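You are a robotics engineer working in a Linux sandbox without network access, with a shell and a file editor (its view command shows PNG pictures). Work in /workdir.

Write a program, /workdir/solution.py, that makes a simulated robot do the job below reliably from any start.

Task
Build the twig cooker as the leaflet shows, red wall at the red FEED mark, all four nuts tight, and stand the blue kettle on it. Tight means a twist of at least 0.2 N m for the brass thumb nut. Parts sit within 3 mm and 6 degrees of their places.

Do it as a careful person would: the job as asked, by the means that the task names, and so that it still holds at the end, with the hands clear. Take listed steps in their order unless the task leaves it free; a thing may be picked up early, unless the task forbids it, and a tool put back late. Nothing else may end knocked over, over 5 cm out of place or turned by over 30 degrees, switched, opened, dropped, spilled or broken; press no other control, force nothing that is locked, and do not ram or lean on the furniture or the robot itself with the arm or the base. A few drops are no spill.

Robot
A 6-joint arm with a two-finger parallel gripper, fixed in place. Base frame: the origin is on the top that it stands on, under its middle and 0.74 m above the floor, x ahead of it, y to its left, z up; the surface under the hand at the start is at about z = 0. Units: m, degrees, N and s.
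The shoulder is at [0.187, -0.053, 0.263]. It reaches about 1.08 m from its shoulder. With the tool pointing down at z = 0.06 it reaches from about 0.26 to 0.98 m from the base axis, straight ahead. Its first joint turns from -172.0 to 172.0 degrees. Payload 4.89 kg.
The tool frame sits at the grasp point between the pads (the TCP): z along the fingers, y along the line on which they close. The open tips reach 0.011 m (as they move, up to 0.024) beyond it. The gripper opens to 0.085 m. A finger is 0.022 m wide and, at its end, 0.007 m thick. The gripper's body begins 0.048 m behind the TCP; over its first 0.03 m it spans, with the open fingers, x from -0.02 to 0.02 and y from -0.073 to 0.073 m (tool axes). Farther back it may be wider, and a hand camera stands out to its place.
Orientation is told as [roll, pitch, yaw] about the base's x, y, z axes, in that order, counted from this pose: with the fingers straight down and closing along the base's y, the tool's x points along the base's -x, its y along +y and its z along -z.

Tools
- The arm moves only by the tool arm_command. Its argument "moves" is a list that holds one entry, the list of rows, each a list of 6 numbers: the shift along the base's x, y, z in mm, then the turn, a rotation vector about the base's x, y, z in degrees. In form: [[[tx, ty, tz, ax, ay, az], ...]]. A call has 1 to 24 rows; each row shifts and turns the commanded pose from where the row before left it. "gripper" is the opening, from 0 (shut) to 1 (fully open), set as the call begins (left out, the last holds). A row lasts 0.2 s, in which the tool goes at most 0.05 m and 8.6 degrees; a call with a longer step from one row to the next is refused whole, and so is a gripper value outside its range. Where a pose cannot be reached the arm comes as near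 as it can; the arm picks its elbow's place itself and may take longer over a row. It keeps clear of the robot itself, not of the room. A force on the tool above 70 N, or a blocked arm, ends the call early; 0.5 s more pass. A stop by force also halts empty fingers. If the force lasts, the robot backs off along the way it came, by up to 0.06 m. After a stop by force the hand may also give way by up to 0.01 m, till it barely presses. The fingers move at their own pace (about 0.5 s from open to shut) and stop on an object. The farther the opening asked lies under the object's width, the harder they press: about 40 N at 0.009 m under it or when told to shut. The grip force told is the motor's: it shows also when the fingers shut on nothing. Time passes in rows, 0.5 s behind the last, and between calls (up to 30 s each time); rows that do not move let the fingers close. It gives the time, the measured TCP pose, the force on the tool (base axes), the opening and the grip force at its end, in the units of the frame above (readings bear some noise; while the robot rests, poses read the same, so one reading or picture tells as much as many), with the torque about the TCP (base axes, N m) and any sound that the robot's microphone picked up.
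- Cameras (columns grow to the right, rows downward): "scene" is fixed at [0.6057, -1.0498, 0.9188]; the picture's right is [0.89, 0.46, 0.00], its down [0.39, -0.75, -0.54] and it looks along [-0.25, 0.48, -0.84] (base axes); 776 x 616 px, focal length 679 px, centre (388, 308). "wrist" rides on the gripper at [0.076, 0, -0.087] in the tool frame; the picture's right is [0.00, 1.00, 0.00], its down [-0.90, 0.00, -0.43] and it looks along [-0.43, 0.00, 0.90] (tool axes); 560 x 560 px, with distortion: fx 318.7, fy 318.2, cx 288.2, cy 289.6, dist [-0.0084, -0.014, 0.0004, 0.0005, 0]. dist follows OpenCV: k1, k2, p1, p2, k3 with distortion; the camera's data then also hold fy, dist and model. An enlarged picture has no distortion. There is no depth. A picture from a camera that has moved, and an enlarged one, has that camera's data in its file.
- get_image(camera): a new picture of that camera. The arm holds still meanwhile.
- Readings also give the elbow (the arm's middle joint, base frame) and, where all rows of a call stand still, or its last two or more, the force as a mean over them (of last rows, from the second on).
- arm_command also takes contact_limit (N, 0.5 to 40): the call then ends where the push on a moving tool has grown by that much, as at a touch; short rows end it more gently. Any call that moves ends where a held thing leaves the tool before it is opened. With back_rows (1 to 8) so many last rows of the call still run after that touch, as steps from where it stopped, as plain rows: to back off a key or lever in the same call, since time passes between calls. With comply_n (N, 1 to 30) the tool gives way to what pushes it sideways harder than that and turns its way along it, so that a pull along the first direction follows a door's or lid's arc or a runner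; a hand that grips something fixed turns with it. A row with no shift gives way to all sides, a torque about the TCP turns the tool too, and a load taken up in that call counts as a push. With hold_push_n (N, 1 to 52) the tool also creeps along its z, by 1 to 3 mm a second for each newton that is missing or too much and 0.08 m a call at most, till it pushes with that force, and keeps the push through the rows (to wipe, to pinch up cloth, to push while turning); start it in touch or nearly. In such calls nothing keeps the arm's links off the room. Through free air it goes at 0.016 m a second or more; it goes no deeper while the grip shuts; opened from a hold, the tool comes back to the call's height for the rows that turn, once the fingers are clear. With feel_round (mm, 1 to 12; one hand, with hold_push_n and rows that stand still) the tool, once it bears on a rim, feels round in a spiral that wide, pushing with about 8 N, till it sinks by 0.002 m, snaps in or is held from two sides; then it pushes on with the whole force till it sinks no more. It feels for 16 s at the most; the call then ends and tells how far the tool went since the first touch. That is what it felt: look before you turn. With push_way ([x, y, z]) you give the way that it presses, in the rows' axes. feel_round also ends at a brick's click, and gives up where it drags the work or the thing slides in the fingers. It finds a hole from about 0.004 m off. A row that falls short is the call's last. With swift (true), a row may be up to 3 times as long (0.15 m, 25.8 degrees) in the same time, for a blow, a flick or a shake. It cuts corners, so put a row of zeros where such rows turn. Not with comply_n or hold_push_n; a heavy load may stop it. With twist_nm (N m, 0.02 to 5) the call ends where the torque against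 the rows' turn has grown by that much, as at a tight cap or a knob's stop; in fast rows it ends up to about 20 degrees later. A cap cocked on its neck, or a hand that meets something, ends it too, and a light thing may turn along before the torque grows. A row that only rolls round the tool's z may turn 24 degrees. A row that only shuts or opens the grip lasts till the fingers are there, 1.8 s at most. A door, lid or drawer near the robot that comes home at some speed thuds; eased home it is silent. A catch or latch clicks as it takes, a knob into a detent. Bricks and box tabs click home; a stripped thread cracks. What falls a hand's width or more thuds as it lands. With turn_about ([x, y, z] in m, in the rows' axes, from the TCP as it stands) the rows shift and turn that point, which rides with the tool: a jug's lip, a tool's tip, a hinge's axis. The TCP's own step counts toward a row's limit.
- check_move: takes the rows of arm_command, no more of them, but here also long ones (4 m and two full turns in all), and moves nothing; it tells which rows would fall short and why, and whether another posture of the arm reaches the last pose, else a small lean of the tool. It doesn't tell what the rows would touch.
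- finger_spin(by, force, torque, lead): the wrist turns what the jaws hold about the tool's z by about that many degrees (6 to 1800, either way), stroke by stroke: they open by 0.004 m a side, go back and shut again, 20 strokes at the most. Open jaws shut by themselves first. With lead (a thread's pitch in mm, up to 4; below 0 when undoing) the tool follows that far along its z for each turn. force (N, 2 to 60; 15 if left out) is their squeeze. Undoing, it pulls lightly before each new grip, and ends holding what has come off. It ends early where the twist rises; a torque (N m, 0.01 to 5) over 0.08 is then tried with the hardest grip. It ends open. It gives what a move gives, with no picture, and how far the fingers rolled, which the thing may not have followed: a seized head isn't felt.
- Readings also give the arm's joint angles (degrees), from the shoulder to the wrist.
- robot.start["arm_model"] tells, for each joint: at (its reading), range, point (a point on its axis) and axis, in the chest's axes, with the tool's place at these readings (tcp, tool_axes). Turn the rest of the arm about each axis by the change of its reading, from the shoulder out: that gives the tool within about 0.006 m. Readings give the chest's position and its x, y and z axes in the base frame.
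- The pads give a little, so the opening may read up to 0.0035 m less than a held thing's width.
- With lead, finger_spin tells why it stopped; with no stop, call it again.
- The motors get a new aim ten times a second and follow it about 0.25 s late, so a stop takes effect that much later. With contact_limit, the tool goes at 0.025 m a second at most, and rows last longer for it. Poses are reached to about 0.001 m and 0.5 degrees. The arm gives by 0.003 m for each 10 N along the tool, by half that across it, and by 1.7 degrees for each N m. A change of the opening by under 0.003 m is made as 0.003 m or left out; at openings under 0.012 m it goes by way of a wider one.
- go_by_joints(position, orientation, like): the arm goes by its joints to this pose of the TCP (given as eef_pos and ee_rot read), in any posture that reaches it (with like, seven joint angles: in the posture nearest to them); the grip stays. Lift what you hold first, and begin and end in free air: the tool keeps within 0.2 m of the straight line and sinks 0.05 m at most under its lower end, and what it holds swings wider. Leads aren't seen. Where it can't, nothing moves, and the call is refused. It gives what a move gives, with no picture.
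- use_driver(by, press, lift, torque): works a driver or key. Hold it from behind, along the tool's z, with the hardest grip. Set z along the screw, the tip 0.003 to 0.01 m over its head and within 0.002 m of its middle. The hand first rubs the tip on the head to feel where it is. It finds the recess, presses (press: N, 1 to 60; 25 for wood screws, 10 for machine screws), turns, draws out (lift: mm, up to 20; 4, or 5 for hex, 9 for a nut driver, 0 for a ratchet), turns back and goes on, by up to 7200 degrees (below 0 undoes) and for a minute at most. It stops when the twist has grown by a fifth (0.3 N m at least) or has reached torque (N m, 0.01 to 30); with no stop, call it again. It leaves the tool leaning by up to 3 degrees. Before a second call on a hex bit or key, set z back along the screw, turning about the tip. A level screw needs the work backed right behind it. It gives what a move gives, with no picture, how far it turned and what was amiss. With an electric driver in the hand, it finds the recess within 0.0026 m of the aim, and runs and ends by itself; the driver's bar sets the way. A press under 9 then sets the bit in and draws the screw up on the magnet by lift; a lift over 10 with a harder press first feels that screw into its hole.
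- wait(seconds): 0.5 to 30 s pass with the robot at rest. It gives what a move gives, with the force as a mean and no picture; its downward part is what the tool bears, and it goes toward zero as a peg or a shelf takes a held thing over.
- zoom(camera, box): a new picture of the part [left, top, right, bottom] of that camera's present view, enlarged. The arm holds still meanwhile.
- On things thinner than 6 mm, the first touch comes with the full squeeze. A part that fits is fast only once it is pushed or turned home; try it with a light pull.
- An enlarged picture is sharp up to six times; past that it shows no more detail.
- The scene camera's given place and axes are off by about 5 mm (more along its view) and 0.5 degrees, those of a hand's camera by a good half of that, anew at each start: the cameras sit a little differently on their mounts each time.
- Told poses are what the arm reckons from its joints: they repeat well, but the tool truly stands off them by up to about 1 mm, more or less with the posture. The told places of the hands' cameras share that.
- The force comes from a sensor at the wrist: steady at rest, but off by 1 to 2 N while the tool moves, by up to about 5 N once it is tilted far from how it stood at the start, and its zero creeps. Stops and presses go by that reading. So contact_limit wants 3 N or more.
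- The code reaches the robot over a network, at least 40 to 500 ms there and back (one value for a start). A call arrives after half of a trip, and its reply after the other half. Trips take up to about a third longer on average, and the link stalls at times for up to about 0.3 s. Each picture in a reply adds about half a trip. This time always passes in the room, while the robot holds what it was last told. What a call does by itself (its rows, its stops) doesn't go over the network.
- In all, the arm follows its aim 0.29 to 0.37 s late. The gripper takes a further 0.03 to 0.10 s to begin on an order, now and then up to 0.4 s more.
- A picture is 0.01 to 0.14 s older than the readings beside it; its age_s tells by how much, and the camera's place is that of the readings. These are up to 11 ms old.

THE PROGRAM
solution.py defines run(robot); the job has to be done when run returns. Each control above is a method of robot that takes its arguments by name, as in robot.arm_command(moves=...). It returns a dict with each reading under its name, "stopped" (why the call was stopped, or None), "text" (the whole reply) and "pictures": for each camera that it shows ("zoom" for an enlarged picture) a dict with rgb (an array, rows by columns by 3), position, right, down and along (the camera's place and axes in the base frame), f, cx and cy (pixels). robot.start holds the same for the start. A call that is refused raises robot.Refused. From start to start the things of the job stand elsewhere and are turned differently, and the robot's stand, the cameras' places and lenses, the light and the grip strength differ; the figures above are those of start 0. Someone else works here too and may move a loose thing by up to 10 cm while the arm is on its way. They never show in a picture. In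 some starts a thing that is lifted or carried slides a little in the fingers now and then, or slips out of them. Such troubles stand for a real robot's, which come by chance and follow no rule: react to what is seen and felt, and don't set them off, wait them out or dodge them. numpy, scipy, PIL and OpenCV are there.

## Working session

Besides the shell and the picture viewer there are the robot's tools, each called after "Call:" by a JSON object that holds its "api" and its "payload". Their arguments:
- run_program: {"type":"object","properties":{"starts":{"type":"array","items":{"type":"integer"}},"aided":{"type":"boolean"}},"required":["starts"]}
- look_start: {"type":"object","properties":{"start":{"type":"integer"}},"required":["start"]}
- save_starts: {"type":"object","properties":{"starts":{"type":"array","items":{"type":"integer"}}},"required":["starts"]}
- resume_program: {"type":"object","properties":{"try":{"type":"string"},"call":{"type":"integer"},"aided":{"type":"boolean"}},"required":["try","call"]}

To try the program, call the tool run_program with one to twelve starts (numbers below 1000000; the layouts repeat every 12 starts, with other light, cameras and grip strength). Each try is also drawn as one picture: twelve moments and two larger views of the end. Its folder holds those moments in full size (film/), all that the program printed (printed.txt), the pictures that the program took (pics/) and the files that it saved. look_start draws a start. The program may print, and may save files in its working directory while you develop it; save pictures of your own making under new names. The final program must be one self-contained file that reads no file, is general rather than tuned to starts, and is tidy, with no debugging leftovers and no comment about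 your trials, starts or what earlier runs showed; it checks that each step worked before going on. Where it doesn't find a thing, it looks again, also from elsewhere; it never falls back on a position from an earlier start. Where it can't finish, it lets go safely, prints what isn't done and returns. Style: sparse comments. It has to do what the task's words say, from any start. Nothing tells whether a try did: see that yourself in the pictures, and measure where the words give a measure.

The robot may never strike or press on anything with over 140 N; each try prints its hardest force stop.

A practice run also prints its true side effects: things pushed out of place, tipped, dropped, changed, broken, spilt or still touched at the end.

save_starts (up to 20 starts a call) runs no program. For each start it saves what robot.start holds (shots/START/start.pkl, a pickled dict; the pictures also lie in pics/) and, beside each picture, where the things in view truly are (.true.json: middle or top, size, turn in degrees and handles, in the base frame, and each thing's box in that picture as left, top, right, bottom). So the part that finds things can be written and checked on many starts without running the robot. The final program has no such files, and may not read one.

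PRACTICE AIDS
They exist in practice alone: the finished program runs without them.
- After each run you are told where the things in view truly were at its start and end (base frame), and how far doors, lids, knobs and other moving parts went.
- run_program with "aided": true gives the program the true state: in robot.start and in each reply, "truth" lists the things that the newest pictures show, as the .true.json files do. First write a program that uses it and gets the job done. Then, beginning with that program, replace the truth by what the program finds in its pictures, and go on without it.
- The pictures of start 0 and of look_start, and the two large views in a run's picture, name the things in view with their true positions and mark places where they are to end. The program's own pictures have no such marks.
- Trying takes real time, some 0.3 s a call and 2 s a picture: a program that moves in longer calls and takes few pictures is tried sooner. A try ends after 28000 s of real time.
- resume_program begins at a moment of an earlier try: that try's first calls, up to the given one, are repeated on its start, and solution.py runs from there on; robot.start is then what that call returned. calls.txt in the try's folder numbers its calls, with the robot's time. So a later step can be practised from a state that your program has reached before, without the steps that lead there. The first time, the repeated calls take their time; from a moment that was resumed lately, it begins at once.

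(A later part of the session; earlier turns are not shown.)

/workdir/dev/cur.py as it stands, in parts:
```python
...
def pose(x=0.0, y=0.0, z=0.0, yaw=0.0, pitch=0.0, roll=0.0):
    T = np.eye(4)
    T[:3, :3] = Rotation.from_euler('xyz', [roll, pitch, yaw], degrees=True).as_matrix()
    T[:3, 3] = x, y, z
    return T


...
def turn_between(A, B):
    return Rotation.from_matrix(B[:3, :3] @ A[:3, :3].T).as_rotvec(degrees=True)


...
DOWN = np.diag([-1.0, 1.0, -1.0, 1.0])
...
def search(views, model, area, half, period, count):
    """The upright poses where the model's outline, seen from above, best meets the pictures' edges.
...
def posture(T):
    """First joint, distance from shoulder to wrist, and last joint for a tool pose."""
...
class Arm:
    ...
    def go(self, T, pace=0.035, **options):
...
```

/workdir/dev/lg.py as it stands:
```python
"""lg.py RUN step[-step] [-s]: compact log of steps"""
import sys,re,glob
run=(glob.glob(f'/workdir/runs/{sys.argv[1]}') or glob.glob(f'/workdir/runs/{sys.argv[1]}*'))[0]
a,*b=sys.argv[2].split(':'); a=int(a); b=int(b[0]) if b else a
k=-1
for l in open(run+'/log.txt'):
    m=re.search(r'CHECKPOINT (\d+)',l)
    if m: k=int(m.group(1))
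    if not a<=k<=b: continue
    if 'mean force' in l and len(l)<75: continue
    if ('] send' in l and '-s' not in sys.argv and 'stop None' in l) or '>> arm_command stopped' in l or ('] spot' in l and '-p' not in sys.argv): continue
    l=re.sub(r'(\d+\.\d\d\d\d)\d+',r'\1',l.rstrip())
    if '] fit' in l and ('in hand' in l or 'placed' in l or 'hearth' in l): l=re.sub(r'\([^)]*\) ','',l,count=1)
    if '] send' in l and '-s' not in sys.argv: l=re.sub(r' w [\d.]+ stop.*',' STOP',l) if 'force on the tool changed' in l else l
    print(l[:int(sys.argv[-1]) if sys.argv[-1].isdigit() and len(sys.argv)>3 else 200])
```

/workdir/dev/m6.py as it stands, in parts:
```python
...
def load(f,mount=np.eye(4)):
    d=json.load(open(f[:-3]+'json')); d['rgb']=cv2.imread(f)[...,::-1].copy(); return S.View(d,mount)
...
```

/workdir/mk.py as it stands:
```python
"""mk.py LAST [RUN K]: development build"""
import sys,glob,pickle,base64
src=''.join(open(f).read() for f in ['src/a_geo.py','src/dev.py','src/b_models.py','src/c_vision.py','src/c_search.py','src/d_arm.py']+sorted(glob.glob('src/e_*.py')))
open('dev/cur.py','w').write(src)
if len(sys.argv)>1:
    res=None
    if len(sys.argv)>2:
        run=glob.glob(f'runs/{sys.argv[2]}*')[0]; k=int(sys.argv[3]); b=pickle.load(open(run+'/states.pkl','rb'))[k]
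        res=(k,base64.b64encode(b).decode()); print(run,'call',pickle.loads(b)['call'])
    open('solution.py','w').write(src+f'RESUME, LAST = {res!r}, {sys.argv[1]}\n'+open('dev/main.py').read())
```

```bash
cd /workdir && for s in 27 29 31; do echo == $s; python dev/lg.py 012_start$s 17 | cut -c1-190 | head -16; done; echo; for s in 24 25 28 32 33 34 35; do echo == $s; python dev/lg.py 012_start$s 17 | grep closed_edges| cut -c1-190 ; done
```

```text
== 27
[584 1067s] CHECKPOINT 17
[584 1067s] plan kettle 0.8 (0.00 0.00 120.00 | 180.00 0.00 180.00) (0.00 0.00 146.50 | 0.00 0.00 0.00) (26.2641, 0.7245, -109.2272) (-3.5010, 0.4527, -49.8542) 1.0 0.0969
[587 1074s] fit kettle_edges (734.32 481.99 -1.61 | 0.00 -0.00 135.17) 0.9 shot 186  TRUE [1.1 0.6 1.6] tilt 0
[589 1078s] fit kettle_edges (734.59 481.90 -1.73 | 0.01 -0.00 138.33) 0.72 shot 187  TRUE [1.2 1.1 1.7] tilt 0
[591 1080s] fit kettle_edges (734.90 481.86 -1.75 | 0.01 -0.00 135.78) 0.73 shot 188  TRUE [0.6 0.8 1.7] tilt 0
[592 1082s] hold vs nominal (-0.37 -0.30 0.05 | -0.11 0.00 2.52) grip 25.9 0.0136
[594 1085s] fit kettle_edges 0.82 shot 189 in hand (-0.19 0.56 -0.02 | -0.21 -0.37 0.00) TRUE [1.  1.6 0.9] tilt 0
[597 1091s] fit closed_edges 0.24 shot 190 hearth (0.52 -0.53 0.02 | 0.00 0.00 0.05)
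[597 1091s] TROUBLE the hearth is not where it was
[599 1092s] truth [('pot bar', [0.546, 0.105, 0.135], -44.0, 180), ('blue billy kettle', [0.555, 0.112, 0.257], 47.0, 0)]
[601 1094s] fit closed_edges 0.37 shot 192 hearth (0.73 -0.40 0.04 | 0.00 0.00 0.07)
[601 1094s] TROUBLE the hearth is not where it was
[603 1095s] truth [('pot bar', [0.546, 0.105, 0.135], -44.0, 180), ('blue billy kettle', [0.555, 0.112, 0.257], 47.0, 0)]
[605 1096s] fit closed_edges 0.33 shot 194 hearth (0.85 -0.27 0.04 | 0.00 0.00 0.02)
[605 1096s] TROUBLE the hearth is not where it was
[607 1097s] truth [('pot bar', [0.546, 0.105, 0.135], -44.0, 180), ('blue billy kettle', [0.555, 0.112, 0.257], 46.0, 0)]
== 29
[561 1268s] CHECKPOINT 17
[561 1268s] plan kettle 0.7 (0.00 0.00 120.00 | 180.00 0.00 180.00) (0.00 0.00 146.50 | 0.00 0.00 0.00) (26.3005, 0.7577, -102.6418) (2.6909, 0.4557, -37.3844) 1.0 0.0969
[564 1276s] fit kettle_edges (762.63 496.90 -0.46 | -0.00 0.00 127.89) 0.9 shot 179  TRUE [-1.2  0.8  0.5] tilt 0
[566 1281s] fit kettle_edges (762.36 497.18 -0.47 | -0.00 0.00 131.55) 0.72 shot 180  TRUE [-0.4  1.   0.5] tilt 0
[568 1284s] fit kettle_edges (762.46 497.26 -0.41 | -0.01 0.00 128.46) 0.83 shot 181  TRUE [-0.9  0.5  0.4] tilt 0
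[569 1287s] hold vs nominal (-0.56 0.10 0.31 | 0.21 -0.01 3.14) grip 35.6 0.0135
[571 1289s] fit kettle_edges 0.83 shot 182 in hand (0.20 0.55 -0.27 | 0.48 0.45 -0.10) TRUE [ 0.2  0.5 -0.6] tilt 0
[574 1297s] fit closed_edges 0.36 shot 183 hearth (-1.51 -0.18 0.02 | -0.00 -0.00 0.08)
[574 1297s] TROUBLE the hearth is not where it was
[576 1299s] truth [('pot bar', [0.538, 0.158, 0.135], -50.0, 180), ('blue billy kettle', [0.545, 0.163, 0.256], 40.0, 0)]
[578 1301s] fit closed_edges 0.4 shot 185 hearth (-2.39 0.02 0.03 | -0.00 -0.00 0.04)
[578 1301s] TROUBLE the hearth is not where it was
[580 1303s] truth [('pot bar', [0.538, 0.158, 0.135], -50.0, 180), ('blue billy kettle', [0.544, 0.163, 0.256], 40.0, 0)]
[582 1305s] fit closed_edges 0.36 shot 187 hearth (-1.73 0.07 0.03 | -0.00 -0.00 0.05)
[582 1305s] TROUBLE the hearth is not where it was
[584 1307s] truth [('pot bar', [0.538, 0.158, 0.135], -50.0, 180), ('blue billy kettle', [0.545, 0.164, 0.257], 40.0, 0)]
== 31
[602 1246s] CHECKPOINT 17
[602 1246s] plan kettle 0.31 (0.00 0.00 120.00 | 180.00 0.00 -0.00) (0.00 0.00 146.50 | 0.00 0.00 0.00) (-55.3242, 0.1734, -55.7682) (-77.7773, 0.5347, 5.2565) 0.1005 0.0969
[604 1251s] fit kettle_edges (309.09 -123.55 -1.39 | 0.00 -0.00 -179.02) 0.86 shot 192  TRUE [ 0.4 -1.3  1.4] tilt 0
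[606 1255s] fit kettle_edges (309.27 -123.76 -1.45 | 0.00 -0.00 -178.58) 0.86 shot 193  TRUE [ 0.2 -1.   1.5] tilt 0
[608 1258s] fit kettle_edges (309.35 -123.55 -1.14 | 0.00 -0.00 -178.67) 0.82 shot 194  TRUE [ 0.1 -1.2  1.1] tilt 0
[609 1260s] hold vs nominal (-0.46 0.25 0.14 | -0.10 0.20 -0.13) grip 39.3 0.0135
[611 1262s] fit kettle_edges 0.8 shot 195 in hand (-0.54 0.18 0.08 | -0.12 0.35 -0.14) TRUE [ 0.3 -0.6  0.4] tilt 0
[614 1270s] fit closed_edges 0.18 shot 196 hearth (-0.88 -0.57 0.02 | 0.00 -0.00 -0.06)
[614 1270s] TROUBLE the hearth is not where it was
[616 1271s] truth [('pot bar', [0.312, -0.534, 0.135], -173.0, 180), ('blue billy kettle', [0.311, -0.524, 0.256], 97.0, 0)]
[618 1273s] fit closed_edges 0.28 shot 198 hearth (1.79 -0.57 0.03 | 0.00 0.00 -0.00)
[618 1273s] TROUBLE the hearth is not where it was
[620 1275s] truth [('pot bar', [0.312, -0.534, 0.135], -173.0, 180), ('blue billy kettle', [0.31, -0.524, 0.257], 97.0, 0)]
[622 1276s] fit closed_edges 0.17 shot 200 hearth (1.88 -0.59 0.02 | 0.00 0.00 0.00)
[622 1276s] TROUBLE the hearth is not where it was
[624 1278s] truth [('pot bar', [0.312, -0.534, 0.135], -173.0, 180), ('blue billy kettle', [0.311, -0.523, 0.257], 96.0, 0)]

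== 24
[654 1155s] fit closed_edges 0.95 shot 218 hearth (0.07 0.30 0.00 | -0.00 -0.00 0.07)
== 25
[577 1268s] fit closed_edges 1.0 shot 182 hearth (1.79 -0.01 0.01 | -0.00 0.00 0.13)
== 28
[577 1058s] fit closed_edges 0.85 shot 193 hearth (1.80 0.25 0.01 | -0.00 0.00 -0.25)
== 32
[578 1108s] fit closed_edges 0.95 shot 182 hearth (0.35 0.00 0.00 | 0.00 0.00 -0.12)
== 33
== 34
[589 1091s] fit closed_edges 0.5 shot 190 hearth (0.49 -0.50 -0.01 | 0.00 0.00 0.07)
== 35
```

```bash
cd /workdir && python mk.py && python dev/ov.py 012_start27 190 012_start29 183 012_start31 196 012_start25 182 012_start34 190 012_start28 193; python - <<'E'
import pickle,glob,numpy as np
np.set_printoptions(precision=3,suppress=True,linewidth=200)
for k in range(12):
    s=pickle.load(open(f'/workdir/shots/{k}/start.pkl','rb'))
    print(k,s['eef_pos'],s['ee_rot'],s['joint angles'] if 'joint angles' in s else [x for x in s])
E
```

```text
0 [-0.0358, -0.5777, 0.3429] [0.0, 0.0, 0.0] [-112.7, 12.1, 0.0, 91.7, 103.8, 90.0, -112.7]
1 [0.3854, -0.2833, 0.2906] [0.1, -0.1, 0.0] [-59.2, -6.9, 0.0, 119.8, 112.9, 89.9, -59.2]
2 [0.4243, -0.1554, 0.3482] [0.0, 0.0, 0.0] [-42.9, -15.1, 0.0, 117.3, 102.3, 90.0, -42.8]
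3 [0.461, 0.2172, 0.3307] [0.0, 0.1, -0.1] [11.4, -5.3, 0.0, 112.1, 106.7, 90.0, 11.4]
4 [0.2146, -0.4614, 0.2621] [0.0, 0.0, -0.1] [-87.5, 2.9, 0.0, 115.0, 117.9, 90.0, -87.4]
5 [0.4524, 0.2318, 0.2593] [0.0, 0.0, 0.0] [13.4, -1.2, 0.0, 119.7, 118.4, 90.0, 13.5]
6 [-0.1885, -0.7528, 0.3095] [0.0, 0.0, 0.0] [-118.0, 43.0, 0.0, 50.3, 93.3, 90.0, -118.1]
7 [0.0847, -0.5436, 0.2965] [0.0, 0.0, 0.0] [-101.7, 8.5, 0.0, 103.1, 111.7, 90.0, -101.6]
8 [0.1549, -0.4244, 0.2692] [-0.1, 0.0, 0.0] [-95.3, -5.0, 0.0, 121.6, 116.7, 90.0, -95.3]
9 [-0.0362, -0.5591, 0.306] [0.1, -0.1, -0.1] [-113.4, 11.2, 0.0, 98.4, 109.5, 90.0, -113.4]
10 [0.3744, -0.2914, 0.3326] [0.0, 0.0, 0.0] [-61.1, -9.5, 0.0, 115.4, 105.9, 90.0, -61.0]
11 [0.2753, -0.4512, 0.2731] [0.0, 0.0, 0.0] [-80.0, 3.9, 0.0, 112.1, 116.1, 90.0, -80.0]
```

View /workdir/v/a.png

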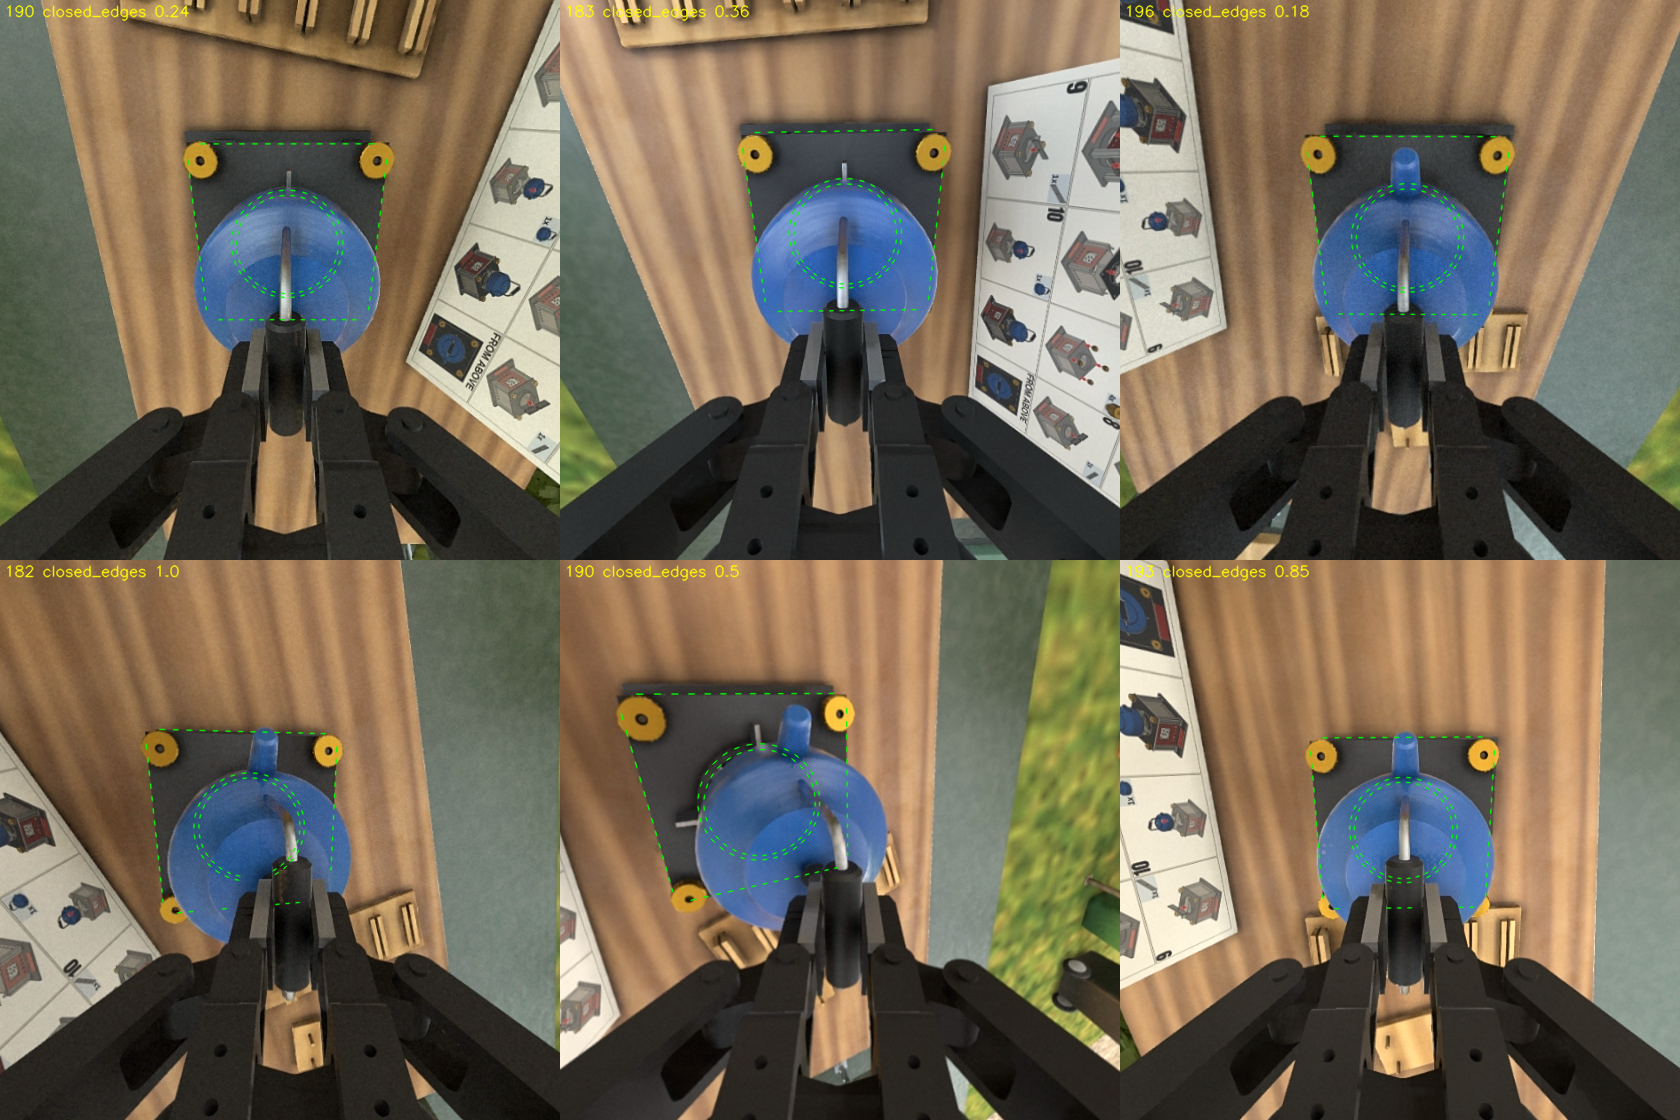

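View /workdir/runs/012_start26/film.png

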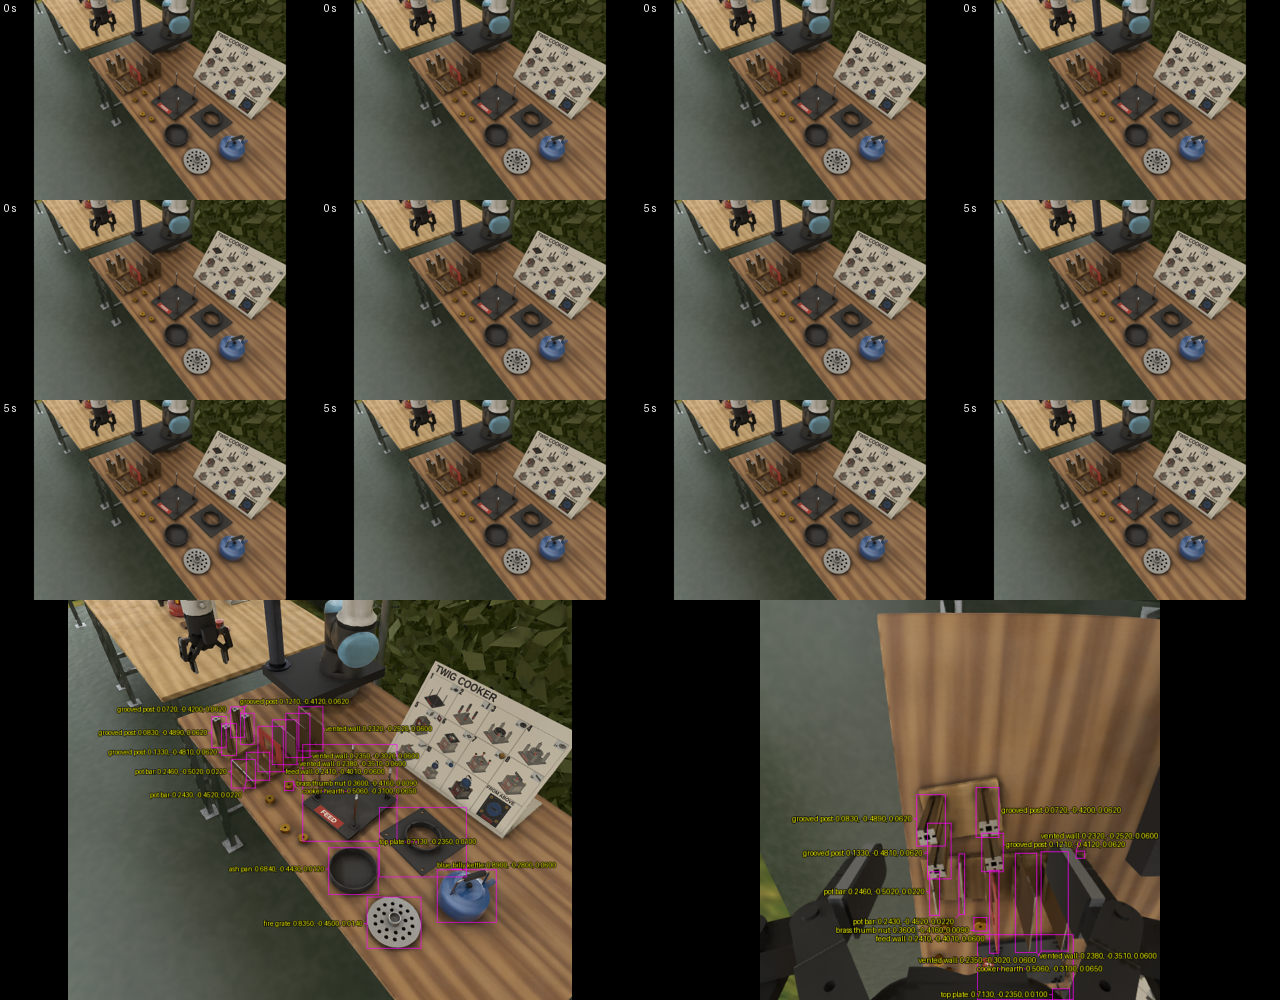

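```bash
cd /workdir && for s in 24 25 27 28 29 30 31 32 33 34 35; do grep -m1 '\] send' runs/012_start$s/log.txt | cut -c1-70; grep -m1 'fit hearth' runs/012_start$s/log.txt | cut -c1-170; done; for s in 0 1 2 3 4 5 6 7 8 9 10 11; do grep -m1 'fit hearth' runs/008_start$s/log.txt | cut -c1-90; done; grep -h "meet the robot\|out of reach" runs/*/log.txt | cut -c1-160 | sort | uniq -c | sort -rn | head -20; python dev/lg.py 012_start30 10 | cut -c1-200 | head -24;  grep -h "hold vs" runs/012*/log.txt | awk '{print $NF}' | sort -n | uniq -c | awk '{printf "%s:%s ",$2,$1}'
```

```text
[1 3s] send 6 {} [ 0.3667 -0.2672  0.3803] F [ 0.   0.2 -0.4] M [-0.05
[14 24s] fit hearth (265.45 -518.14 0.08 | 0.05 0.03 85.20) 0.93 shot 5 (2.12 1.27 -5.46 | 0.14 0.02 0.11)
[1 4s] send 13 {} [ 0.3034 -0.4987  0.3804] F [-0.8  0.4  1. ] M [-0.0
[13 28s] fit hearth (297.86 -525.93 0.54 | -0.04 0.01 74.77) 0.94 shot 5 (-1.22 1.01 0.19 | 0.00 -0.07 -0.10)
[1 2s] send 2 {} [ 0.4787 -0.0645  0.3799] F [-0.1  0.3 -0.6] M [-0.02
[14 24s] fit hearth (545.03 105.14 -0.26 | 0.24 0.11 46.28) 0.98 shot 5 (0.90 -3.07 -0.57 | -0.18 0.10 0.05)
[1 3s] send 6 {} [ 0.027  -0.5245  0.3803] F [-0.4  0.3 -0.2] M [-0.04
[14 25s] fit hearth (306.17 -536.68 0.74 | 0.01 -0.10 82.92) 0.95 shot 5 (1.65 0.21 -1.91 | 0.25 0.10 0.19)
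[1 2s] send 2 {} [ 0.5751 -0.1897  0.3799] F [ 0.1  0.2 -0.5] M [-0.03
[14 30s] fit hearth (539.92 157.14 0.27 | -0.01 -0.11 39.68) 0.96 shot 5 (2.33 0.05 -1.50 | 0.08 -0.19 0.37)
[1 3s] send 5 {} [ 0.4805 -0.3374  0.3799] F [0.1 0.2 0.2] M [-0.03, 0
[14 28s] fit hearth (313.16 -521.07 0.12 | 0.01 -0.03 96.61) 0.95 shot 5 (0.94 -0.90 -5.44 | 0.22 0.04 -0.14)
[1 2s] send 1 {} [ 0.5297 -0.3539  0.3803] F [-0.1 -0.1 -0.4] M [0.03,
[14 28s] fit hearth (312.54 -534.70 -0.32 | 0.07 -0.03 96.73) 0.96 shot 5 (1.77 -0.81 -1.32 | -0.14 -0.13 -0.03)
[1 2s] send 2 {} [ 0.0895 -0.4884  0.38  ] F [ 0.4  0.2 -0.6] M [-0.04
[14 25s] fit hearth (284.78 -517.11 0.05 | 0.06 0.04 77.42) 0.95 shot 5 (-2.36 -1.36 -1.14 | 0.03 0.32 0.04)
[1 3s] send 6 {} [ 0.4362 -0.4282  0.38  ] F [-0.3  0.1  0.1] M [-0.01
[14 28s] fit hearth (277.78 -534.96 0.15 | 0.08 0.00 104.07) 0.95 shot 5 (-2.49 -1.68 -1.80 | 0.16 -0.15 -0.00)
[1 3s] send 5 {} [-0.1009 -0.7693  0.3801] F [-0.1  0.2 -0.1] M [-0.01
[14 26s] fit hearth (281.45 -540.95 -0.31 | 0.02 0.01 84.92) 0.95 shot 5 (1.76 -1.03 2.05 | -0.22 0.19 0.03)
[1 3s] send 5 {} [ 0.4563 -0.3907  0.3807] F [-0.2  0.7 -0.4] M [-0.08
[14 26s] fit hearth (295.72 -516.26 0.81 | 0.07 -0.04 115.47) 0.95 shot 5 (-1.92 -0.28 -1.81 | -0.04 0.09 -0.28)
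      1 [4 5s]    >> arm_command out of reach, approached as far as the arm can: row 1 (row 1: the arm would meet the robot's body; short by 0.014 m and 0.0 degrees)
      1 [3 4s]    >> arm_command out of reach, approached as far as the arm can: row 1 (row 1: the arm would meet the robot's body; short by 0.014 m and 0.0 degrees)
      1 [2 3s]    >> arm_command out of reach, approached as far as the arm can: row 1 (row 1: the arm would meet the robot's body; short by 0.014 m and 0.0 degrees)
      1 [1 2s]    >> arm_command out of reach, approached as far as the arm can: row 1 (row 1: the arm would meet the robot's body; short by 0.014 m and 0.0 degrees)
[332 640s] CHECKPOINT 10
[332 640s] plan top plate 0.36 (30.97 30.97 29.00 | 180.00 0.00 -45.00) (0.00 0.00 112.00 | 0.00 0.00 90.00) (-88.5605, 0.1903, 29.3024) (-80.7719, 0.4993, -42.4565) 0.0152 0.0086
[334 644s] fit plate_edges (239.76 -307.04 0.10 | -0.00 0.00 107.13) 1.0 shot 107  TRUE [-0.8  0.   0.6] tilt 0
[337 652s] fit plate_edges (239.59 -306.84 0.51 | -0.00 0.00 107.14) 0.99 shot 108  TRUE [-0.6 -0.2  0.2] tilt 0
[339 655s] fit plate_edges (239.74 -306.98 0.18 | -0.00 0.00 107.09) 0.86 shot 109  TRUE [-0.7 -0.   0.5] tilt 0
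[340 657s] TROUBLE the fingers missed the top plate
[343 662s] truth [('top plate', [0.239, -0.307, 0.01], 108.0, 0), ('pot bar', [0.448, -0.735, 0.022], 97.0, 180)]
[352 678s] plan top plate 0.36 (30.97 30.97 29.00 | 180.00 0.00 -45.00) (0.00 0.00 112.00 | 0.00 0.00 90.00) (-88.7045, 0.1892, 28.5844) (-80.7719, 0.4993, -42.4565) 0.0157 0.0086
[354 684s] fit plate_edges (239.22 -306.60 0.74 | 0.00 0.00 107.70) 1.0 shot 115  TRUE [-0.2 -0.4 -0. ] tilt 0
[357 691s] fit plate_edges (239.01 -306.18 0.46 | -0.00 0.00 107.70) 0.95 shot 116  TRUE [-0.  -0.8  0.2] tilt 0
[359 694s] fit plate_edges (239.00 -306.36 0.29 | 0.00 0.00 107.70) 0.77 shot 117  TRUE [-0.  -0.6  0.4] tilt 0
[360 697s] TROUBLE the fingers missed the top plate
[363 702s] truth [('top plate', [0.238, -0.305, 0.01], 109.0, 0), ('pot bar', [0.448, -0.735, 0.022], 97.0, 180)]
[372 718s] plan top plate 0.35 (30.97 30.97 29.00 | 180.00 0.00 -45.00) (0.00 0.00 112.00 | 0.00 0.00 90.00) (-88.8944, 0.1881, 27.4415) (-80.7719, 0.4993, -42.4565) 0.0170 0.0086
[374 723s] fit plate_edges (238.39 -304.79 0.28 | 0.00 0.00 108.71) 1.0 shot 123  TRUE [-0.4 -0.2  0.4] tilt 0
[377 732s] fit plate_edges (238.49 -304.83 0.31 | 0.00 0.00 108.71) 0.97 shot 124  TRUE [-0.5 -0.2  0.4] tilt 0
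[379 734s] fit plate_edges (238.54 -304.84 0.27 | 0.00 0.00 108.67) 0.81 shot 125  TRUE [-0.5 -0.2  0.4] tilt 0
[380 736s] TROUBLE the fingers missed the top plate
[383 742s] truth [('top plate', [0.238, -0.304, 0.01], 110.0, 0), ('pot bar', [0.448, -0.735, 0.022], 97.0, 180)]
[392 757s] plan top plate 0.34 (30.97 30.97 29.00 | 180.00 0.00 -45.00) (0.00 0.00 112.00 | 0.00 0.00 90.00) (-88.9841, 0.1873, 26.3334) (-80.7719, 0.4993, -42.4565) 0.0181 0.0086
[394 763s] fit plate_edges (238.45 -303.56 0.24 | -0.00 0.00 109.70) 1.0 shot 131  TRUE [-0.5 -0.4  0.5] tilt 0
[397 771s] fit plate_edges (238.08 -303.71 0.40 | -0.00 0.00 109.67) 0.96 shot 132  TRUE [-0.1 -0.3  0.3] tilt 0
[399 774s] fit plate_edges (238.19 -303.64 0.39 | -0.00 0.00 109.69) 0.84 shot 133  TRUE [-0.2 -0.4  0.3] tilt 0
[400 776s] TROUBLE the fingers missed the top plate
0.0016:1 0.0019:9 0.002:17 0.0021:19 0.0024:1 0.0027:5 0.0028:13 0.0029:3 0.0032:4 0.0036:2 0.0037:1 0.004:1 0.0059:4 0.006:6 0.0132:2 0.0133:1 0.0135:3 0.0136:4 0.0199:14 0.02:25 0.0201:8 0.0239:2 0.024:2 0.0241:3 0.0243:2 0.0244:8 0.0247:2 0.0248:15 0.0249:6 0.0265:1 0.0271:2 0.0272:3 0.0273:3 0.0274:2 0.028:1 grep: runs/008_start0/log.txt: No such file or directory
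grep: runs/008_start1/log.txt: No such file or directory
grep: runs/008_start2/log.txt: No such file or directory
grep: runs/008_start3/log.txt: No such file or directory
grep: runs/008_start4/log.txt: No such file or directory
grep: runs/008_start5/log.txt: No such file or directory
grep: runs/008_start6/log.txt: No such file or directory
grep: runs/008_start7/log.txt: No such file or directory
grep: runs/008_start8/log.txt: No such file or directory
grep: runs/008_start9/log.txt: No such file or directory
grep: runs/008_start10/log.txt: No such file or directory
grep: runs/008_start11/log.txt: No such file or directory
```

Call:
{"api": "save_starts", "payload": {"starts": [26,14,38,50,62,74,86,98,36,48,60,72,39,51,63,41,53,65,37,49]}}

```text
shots/26: start.pkl, pics/000_scene.true.json, pics/000_wrist.true.json
shots/14: start.pkl, pics/000_scene.true.json, pics/000_wrist.true.json
shots/38: start.pkl, pics/000_scene.true.json, pics/000_wrist.true.json
shots/50: start.pkl, pics/000_scene.true.json, pics/000_wrist.true.json
shots/62: start.pkl, pics/000_scene.true.json, pics/000_wrist.true.json
shots/74: start.pkl, pics/000_scene.true.json, pics/000_wrist.true.json
shots/86: start.pkl, pics/000_scene.true.json, pics/000_wrist.true.json
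shots/98: start.pkl, pics/000_scene.true.json, pics/000_wrist.true.json
shots/36: start.pkl, pics/000_scene.true.json, pics/000_wrist.true.json
shots/48: start.pkl, pics/000_scene.true.json, pics/000_wrist.true.json
shots/60: start.pkl, pics/000_scene.true.json, pics/000_wrist.true.json
shots/72: start.pkl, pics/000_scene.true.json, pics/000_wrist.true.json
shots/39: start.pkl, pics/000_scene.true.json, pics/000_wrist.true.json
shots/51: start.pkl, pics/000_scene.true.json, pics/000_wrist.true.json
shots/63: start.pkl, pics/000_scene.true.json, pics/000_wrist.true.json
shots/41: start.pkl, pics/000_scene.true.json, pics/000_wrist.true.json
shots/53: start.pkl, pics/000_scene.true.json, pics/000_wrist.true.json
shots/65: start.pkl, pics/000_scene.true.json, pics/000_wrist.true.json
shots/37: start.pkl, pics/000_scene.true.json, pics/000_wrist.true.json
shots/49: start.pkl, pics/000_scene.true.json, pics/000_wrist.true.json
```

```bash
cd /workdir && python - <<'E'
import pickle,glob,json,numpy as np,os
np.set_printoptions(precision=3,suppress=True,linewidth=200)
for k in sorted(map(int,os.listdir('shots')),key=lambda k:(k%12,k)):
    s=pickle.load(open(f'/workdir/shots/{k}/start.pkl','rb'))
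    t=json.load(open(glob.glob(f'shots/{k}/pics/*scene.true.json')[0]))
    t=t['things'] if isinstance(t,dict) else t
    h=[x for x in t if 'hearth' in x['name']][0]; ke=[x for x in t if 'kettle' in x['name']]
    print(k%12,k,'hearth',h['centre'][:2],h.get('yaw'),'kettle',ke and ke[0]['centre'][:2],s['eef_pos'],s['joint angles'][:4],np.round(s['pictures']['scene']['position'],2))
E
```

```text
0 0 hearth [0.278, -0.517] 85.0 kettle [0.198, -0.107] [-0.0358, -0.5777, 0.3429] [-112.7, 12.1, 0.0, 91.7] [ 0.61 -1.05  0.92]
0 36 hearth [0.278, -0.517] 85.0 kettle [0.198, -0.107] [-0.1872, -0.7529, 0.2835] [-117.9, 43.3, 0.0, 53.5] [ 1.03 -1.14  1.09]
0 48 hearth [0.278, -0.517] 85.0 kettle [0.198, -0.107] [0.0882, -0.4617, 0.3387] [-103.4, -4.7, 0.0, 110.4] [0.77 0.14 0.76]
0 60 hearth [0.278, -0.517] 85.0 kettle [0.198, -0.107] [0.4264, -0.4252, 0.2811] [-63.1, 11.6, 0.0, 101.9] [ 0.95 -1.37  0.97]
0 72 hearth [0.278, -0.517] 85.0 kettle [0.198, -0.107] [0.2426, -0.5026, 0.3112] [-84.6, 6.5, 0.0, 103.2] [ 1.   -1.04  0.67]
1 1 hearth [0.309, -0.528] 75.0 kettle [0.25, -0.092] [0.3854, -0.2833, 0.2906] [-59.2, -6.9, 0.0, 119.8] [ 0.83 -1.1   0.75]
1 37 hearth [0.309, -0.528] 75.0 kettle [0.25, -0.092] [0.5622, -0.18, 0.3317] [-34.2, 5.5, 0.0, 101.1] [ 0.66 -1.06  0.87]
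1 49 hearth [0.309, -0.528] 75.0 kettle [0.25, -0.092] [-0.0146, -0.5465, 0.2896] [-111.8, 9.8, 0.0, 102.7] [ 0.89 -1.01  0.73]
2 2 hearth [0.506, -0.31] 8.0 kettle [0.89, -0.28] [0.4243, -0.1554, 0.3482] [-42.9, -15.1, 0.0, 117.3] [-0.03 -0.6   0.89]
2 14 hearth [0.506, -0.31] 8.0 kettle [0.89, -0.28] [0.1484, -0.4184, 0.3072] [-96.3, -8.4, 0.0, 118.4] [ 1.17 -0.75  0.72]
2 26 hearth [0.506, -0.31] 8.0 kettle [0.89, -0.28] [0.0163, -0.4458, 0.2444] [-113.0, -1.2, 0.0, 122.1] [ 1.04 -0.8   0.82]
2 38 hearth [0.506, -0.31] 8.0 kettle [0.89, -0.28] [0.5057, -0.214, 0.2855] [-41.4, 2.5, 0.0, 111.6] [ 1.06 -0.7   0.85]
2 50 hearth [0.506, -0.31] 8.0 kettle [0.89, -0.28] [0.5083, -0.1998, 0.2563] [-39.9, 3.8, 0.0, 114.9] [-0.14 -0.75  0.72]
2 62 hearth [0.506, -0.31] 8.0 kettle [0.89, -0.28] [0.5472, -0.0854, 0.275] [-25.6, 3.1, 0.0, 112.6] [-0.18 -0.85  1.14]
2 74 hearth [0.506, -0.31] 8.0 kettle [0.89, -0.28] [0.5627, -0.179, 0.325] [-34.2, 5.8, 0.0, 101.8] [-0.28 -0.9   1.04]
2 86 hearth [0.506, -0.31] 8.0 kettle [0.89, -0.28] [0.1956, -0.4158, 0.3294] [-89.7, -7.9, 0.0, 114.6] [ 1.23 -0.53  0.73]
2 98 hearth [0.506, -0.31] 8.0 kettle [0.89, -0.28] [0.4121, -0.3362, 0.3072] [-59.7, 0.1, 0.0, 110.6] [ 1.57 -0.64  0.83]
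3 3 hearth [0.554, 0.098] 46.0 kettle [0.728, 0.49] [0.461, 0.2172, 0.3307] [11.4, -5.3, 0.0, 112.1] [ 0.31 -0.37  0.92]
3 39 hearth [0.554, 0.098] 46.0 kettle [0.728, 0.49] [0.579, -0.2711, 0.245] [-40.8, 16.9, 0.0, 100.9] [1.38 0.24 0.67]
3 51 hearth [0.554, 0.098] 46.0 kettle [0.728, 0.49] [0.5354, 0.2102, 0.3217] [8.9, 4.1, 0.0, 104.3] [ 0.47 -0.52  0.87]
3 63 hearth [0.554, 0.098] 47.0 kettle [0.728, 0.491] [0.4463, 0.1121, 0.2792] [-3.3, -10.7, 0.0, 124.7] [1.49 0.14 1.11]
4 4 hearth [0.316, -0.539] 83.0 kettle [0.271, -0.122] [0.2146, -0.4614, 0.2621] [-87.5, 2.9, 0.0, 115.0] [ 0.82 -1.15  0.63]
5 5 hearth [0.547, 0.148] 40.0 kettle [0.756, 0.505] [0.4524, 0.2318, 0.2593] [13.4, -1.2, 0.0, 119.7] [1.43 0.11 0.68]
5 41 hearth [0.547, 0.149] 40.0 kettle [0.755, 0.506] [0.4201, -0.399, 0.3328] [-62.4, 6.0, 0.0, 100.4] [1.38 0.3  0.75]
5 53 hearth [0.547, 0.149] 40.0 kettle [0.755, 0.506] [0.4138, 0.4228, 0.3508] [35.9, 7.3, 0.0, 96.3] [ 0.59 -0.62  0.77]
5 65 hearth [0.547, 0.148] 40.0 kettle [0.756, 0.505] [0.5151, -0.0603, 0.3506] [-24.5, -5.7, 0.0, 109.5] [1.38 0.32 0.69]
6 6 hearth [0.324, -0.52] 97.0 kettle [0.24, -0.138] [-0.1885, -0.7528, 0.3095] [-118.0, 43.0, 0.0, 50.3] [0.74 0.44 1.02]
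7 7 hearth [0.323, -0.534] 97.0 kettle [0.299, -0.125] [0.0847, -0.5436, 0.2965] [-101.7, 8.5, 0.0, 103.1] [ 0.84 -0.98  0.82]
8 8 hearth [0.296, -0.52] 77.0 kettle [0.212, -0.092] [0.1549, -0.4244, 0.2692] [-95.3, -5.0, 0.0, 121.6] [ 0.62 -0.99  0.94]
9 9 hearth [0.289, -0.531] 104.0 kettle [0.231, -0.085] [-0.0362, -0.5591, 0.306] [-113.4, 11.2, 0.0, 98.4] [0.89 0.4  0.93]
10 10 hearth [0.293, -0.542] 85.0 kettle [0.198, -0.089] [0.3744, -0.2914, 0.3326] [-61.1, -9.5, 0.0, 115.4] [ 0.77 -1.18  0.68]
11 11 hearth [0.305, -0.512] 115.0 kettle [0.214, -0.095] [0.2753, -0.4512, 0.2731] [-80.0, 3.9, 0.0, 112.1] [0.75 0.01 0.88]
```

```bash
cd /workdir && python - <<'E'
import cv2,numpy as np
ims=[cv2.imread(f'shots/{k}/pics/000_scene.png') for k in (26,98,63,36)]
ims=[cv2.resize(i,(776,616)) for i in ims]
cv2.imwrite('v/a.png',np.clip(np.vstack([np.hstack(ims[:2]),np.hstack(ims[2:])])*1.3,0,255))
E
python - <<'E'
import pickle
s=pickle.load(open('/workdir/shots/26/start.pkl','rb'))
print(s['arm_model']); print(s['elbow'])
E
```

```text
{'at': [-112.99, -1.17, 0.0, 122.13, 120.93, 89.99, -112.98], 'range': [[-170.0, 170.0], [-95.0, 112.0], [0.0, 0.0], [2.0, 164.0], [-66.0, 273.0], [-170.0, 170.0], [-175.0, 175.0]], 'point': [[0.06, 0.0, 0.0], [0.187, -0.0539, 0.0], [0.187, -0.0539, 0.0], [0.0698, 0.0053, 0.4249], [-0.0614, -0.3042, 0.2233], [0.0555, -0.3538, 0.2233], [0.0165, -0.4458, 0.1233]], 'axis': [[0.0, 0.0, 1.0], [0.9206, -0.3905, 0.0], [0.0, 0.0, 0.0], [0.9206, -0.3905, 0.0], [-0.9206, 0.3905, 0.0], [0.3905, 0.9206, 0.0003], [0.0003, 0.0002, -1.0]], 'slides': [False, False, False, False, False, False, False], 'tcp': [0.0165, -0.4458, -0.0187], 'tool_axes': [[-1.0, 0.0002, -0.0003], [0.0002, 1.0, 0.0002], [0.0003, 0.0002, -1.0]]}
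[0.0697, 0.0048, 0.688][ WARN:0@0.123] global loadsave.cpp:1063 imwrite_ Unsupported depth image for selected encoder is fallbacked to CV_8U.
```

View /workdir/v/a.png

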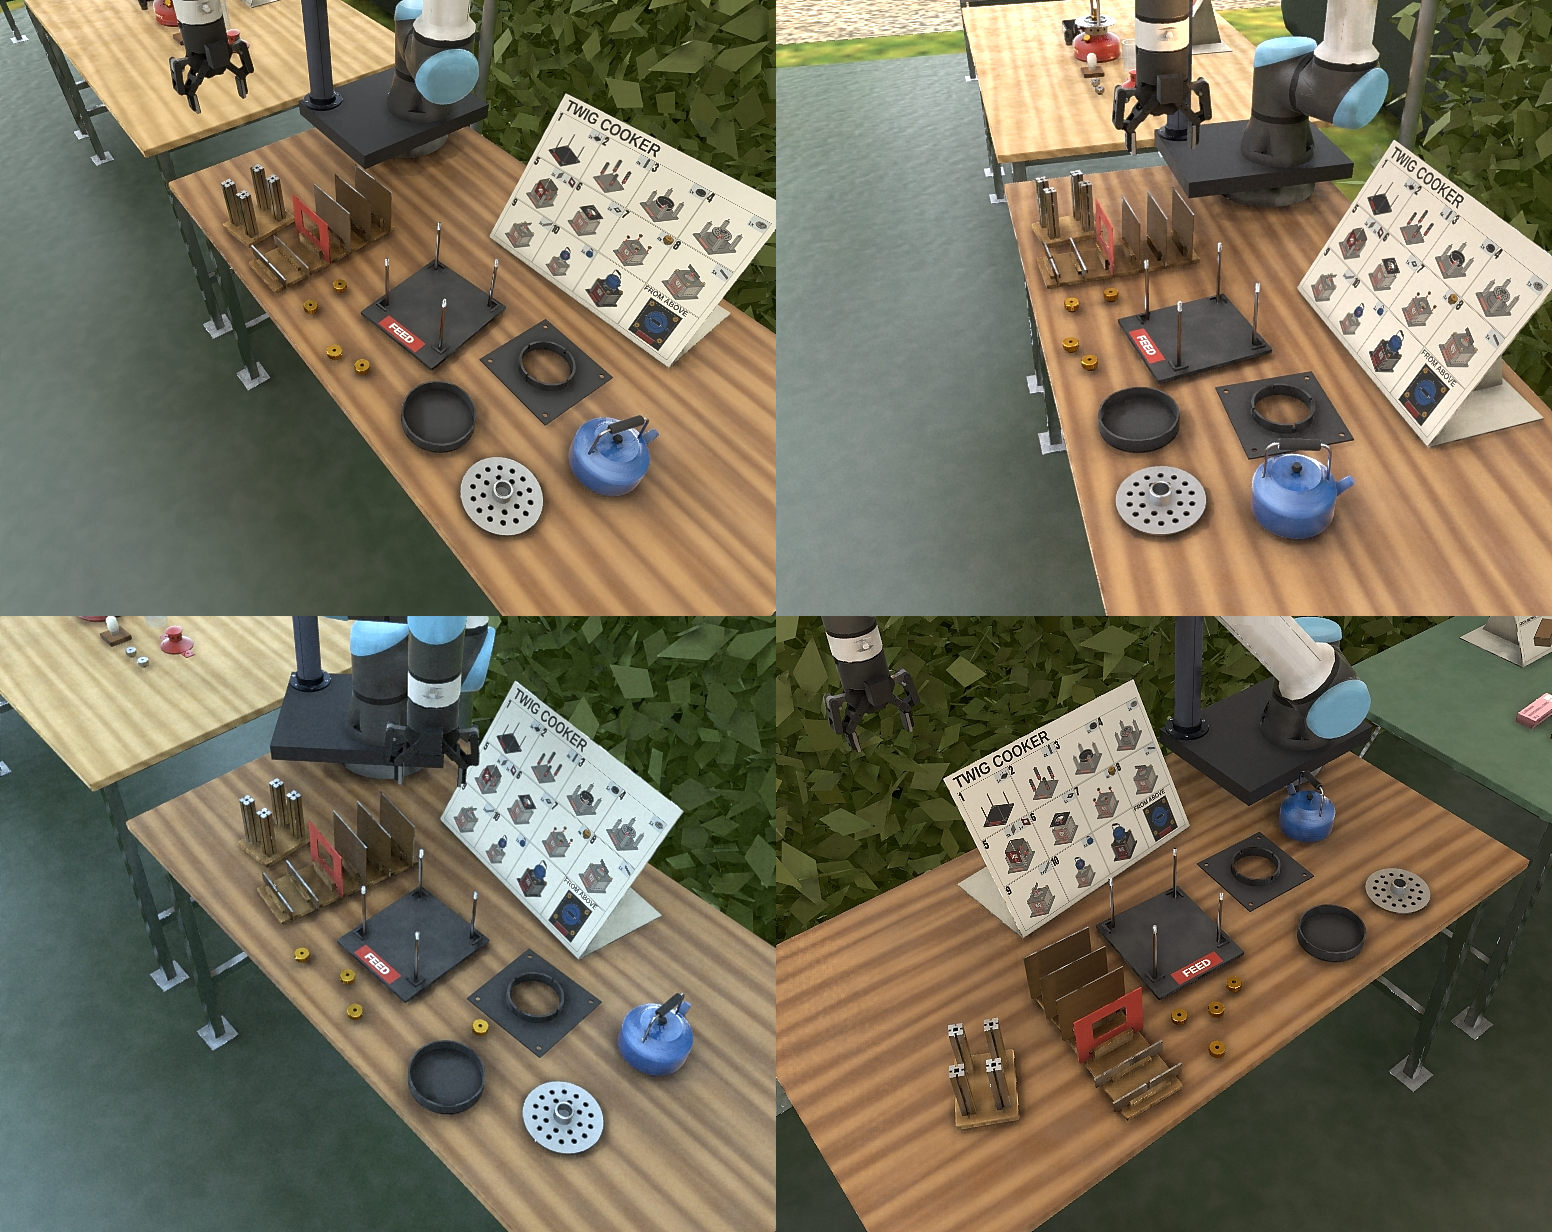

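```bash
cd /workdir && cp solution.py dev/sol_012.py && cat dev/cur.py > solution.py && cat >> solution.py <<'E'
def run(robot):
    import re
    arm = Arm(robot)
    def at(first, out, z):
        a = np.radians(first)
        p = np.array([0.06, 0, z]) + out * np.array([np.cos(a), np.sin(a), 0]) + 0.134 * np.array([-np.sin(a), np.cos(a), 0])
        return pose(*p, first + 90) @ DOWN
    arm.go(at(-80, 0.45, 0.4))
    print(posture(arm.at), arm.reply['joint angles'])
    out_lines = []
    for out in (0.28, 0.34, 0.4, 0.46, 0.52, 0.6, 0.7, 0.8):
        line_ = f'{out}: '
        for z in (0.05, 0.12, 0.2, 0.28, 0.36, 0.44):
            path = [arm.at, at(-80, out, z), at(-96, out, z)] + [at(-98 - 2 * i, out, z) for i in range(22)]
            rows = [np.r_[(B - A)[:3, 3] * 1000, turn_between(A, B)].tolist() for A, B in zip(path, path[1:])]
            t = robot.check_move(moves=[rows])['text']
            out_lines.append(t)
            m = re.search(r'row[s]? (\d+)', t)
            line_ += f" z{z}:{'ok' if 'short' not in t or not m else -98 - 2 * (int(m.group(1)) - 3)}{'b' if 'body' in t else ''}"
        print(line_)
    open('texts.txt', 'w').write('\n'.join(out_lines))
E
```

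```text
(no output)
```

Call:
{"api": "run_program", "payload": {"starts": [2]}}

```text
start 2: the program ran to its end; ended at 20 s after 49 calls; force stops 0; side effects: none; picture: runs/014_start2/film.png
truly, at the start (base frame, m): cooker hearth middle [0.506, -0.31, 0.065], turned 8.0 degrees; grooved post middle [0.083, -0.49, 0.062], turned 9.0 degrees; grooved post middle [0.132, -0.481, 0.062], turned 9.0 degrees; grooved post middle [0.072, -0.42, 0.062], turned 9.0 degrees; grooved post middle [0.121, -0.412, 0.062], turned 9.0 degrees; feed wall middle [0.241, -0.401, 0.06], turned 3.0 degrees; vented wall middle [0.238, -0.351, 0.06], turned 3.0 degrees; vented wall middle [0.235, -0.302, 0.06], turned 3.0 degrees; vented wall middle [0.232, -0.252, 0.06], turned 3.0 degrees; ash pan middle [0.684, -0.443, 0.012], turned 2.0 degrees; fire grate middle [0.835, -0.45, 0.014], turned 12.0 degrees; top plate middle [0.713, -0.236, 0.01], turned -1.0 degrees; pot bar middle [0.246, -0.502, 0.022], turned 3.0 degrees; pot bar middle [0.243, -0.452, 0.022], turned 3.0 degrees; blue billy kettle middle [0.89, -0.28, 0.06], turned 72.0 degrees; brass thumb nut middle [0.359, -0.416, 0.009], turned 6.0 degrees
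truly, at the end (base frame, m): cooker hearth middle [0.506, -0.31, 0.065], turned 8.0 degrees; grooved post middle [0.083, -0.49, 0.062], turned 9.0 degrees; grooved post middle [0.132, -0.481, 0.062], turned 9.0 degrees; grooved post middle [0.072, -0.42, 0.062], turned 9.0 degrees; grooved post middle [0.121, -0.412, 0.062], turned 9.0 degrees; feed wall middle [0.241, -0.401, 0.06], turned 3.0 degrees; vented wall middle [0.238, -0.351, 0.06], turned 3.0 degrees; vented wall middle [0.235, -0.302, 0.06], turned 3.0 degrees; vented wall middle [0.232, -0.252, 0.06], turned 3.0 degrees; ash pan middle [0.684, -0.443, 0.012], turned 2.0 degrees; fire grate middle [0.835, -0.45, 0.014], turned 12.0 degrees; top plate middle [0.713, -0.236, 0.01], turned -1.0 degrees; pot bar middle [0.246, -0.502, 0.022], turned 3.0 degrees; pot bar middle [0.243, -0.452, 0.022], turned 3.0 degrees; blue billy kettle middle [0.89, -0.28, 0.06], turned 72.0 degrees; brass thumb nut middle [0.359, -0.416, 0.009], turned 6.0 degrees
(-80.2164212486006, 0.5163177598218933, -90.21747008672483) [-80.2, -5.3, 0.0, 101.7, 96.2, 89.7, -90.2]
0.28:  z0.05:-110b z0.12:-112b z0.2:-112b z0.28:-112b z0.36:-112b z0.44:-112b
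0.34:  z0.05:-108b z0.12:-108b z0.2:-108b z0.28:-108b z0.36:-108b z0.44:-108b
0.4:  z0.05:-112b z0.12:-112b z0.2:-110b z0.28:-110b z0.36:-110b z0.44:-108b
0.46:  z0.05:-110b z0.12:-114b z0.2:-116b z0.28:-116b z0.36:-116b z0.44:-116b
0.52:  z0.05:-112b z0.12:-110b z0.2:-116b z0.28:-116b z0.36:-116b z0.44:-116b
0.6:  z0.05:-116b z0.12:-112b z0.2:-110b z0.28:-110b z0.36:-112b z0.44:-112b
0.7:  z0.05:-124b z0.12:-118b z0.2:-114b z0.28:-114b z0.36:-112b z0.44:-112b
0.8:  z0.05:ok z0.12:ok z0.2:-128b z0.28:-124b z0.36:-124b z0.44:ok
```

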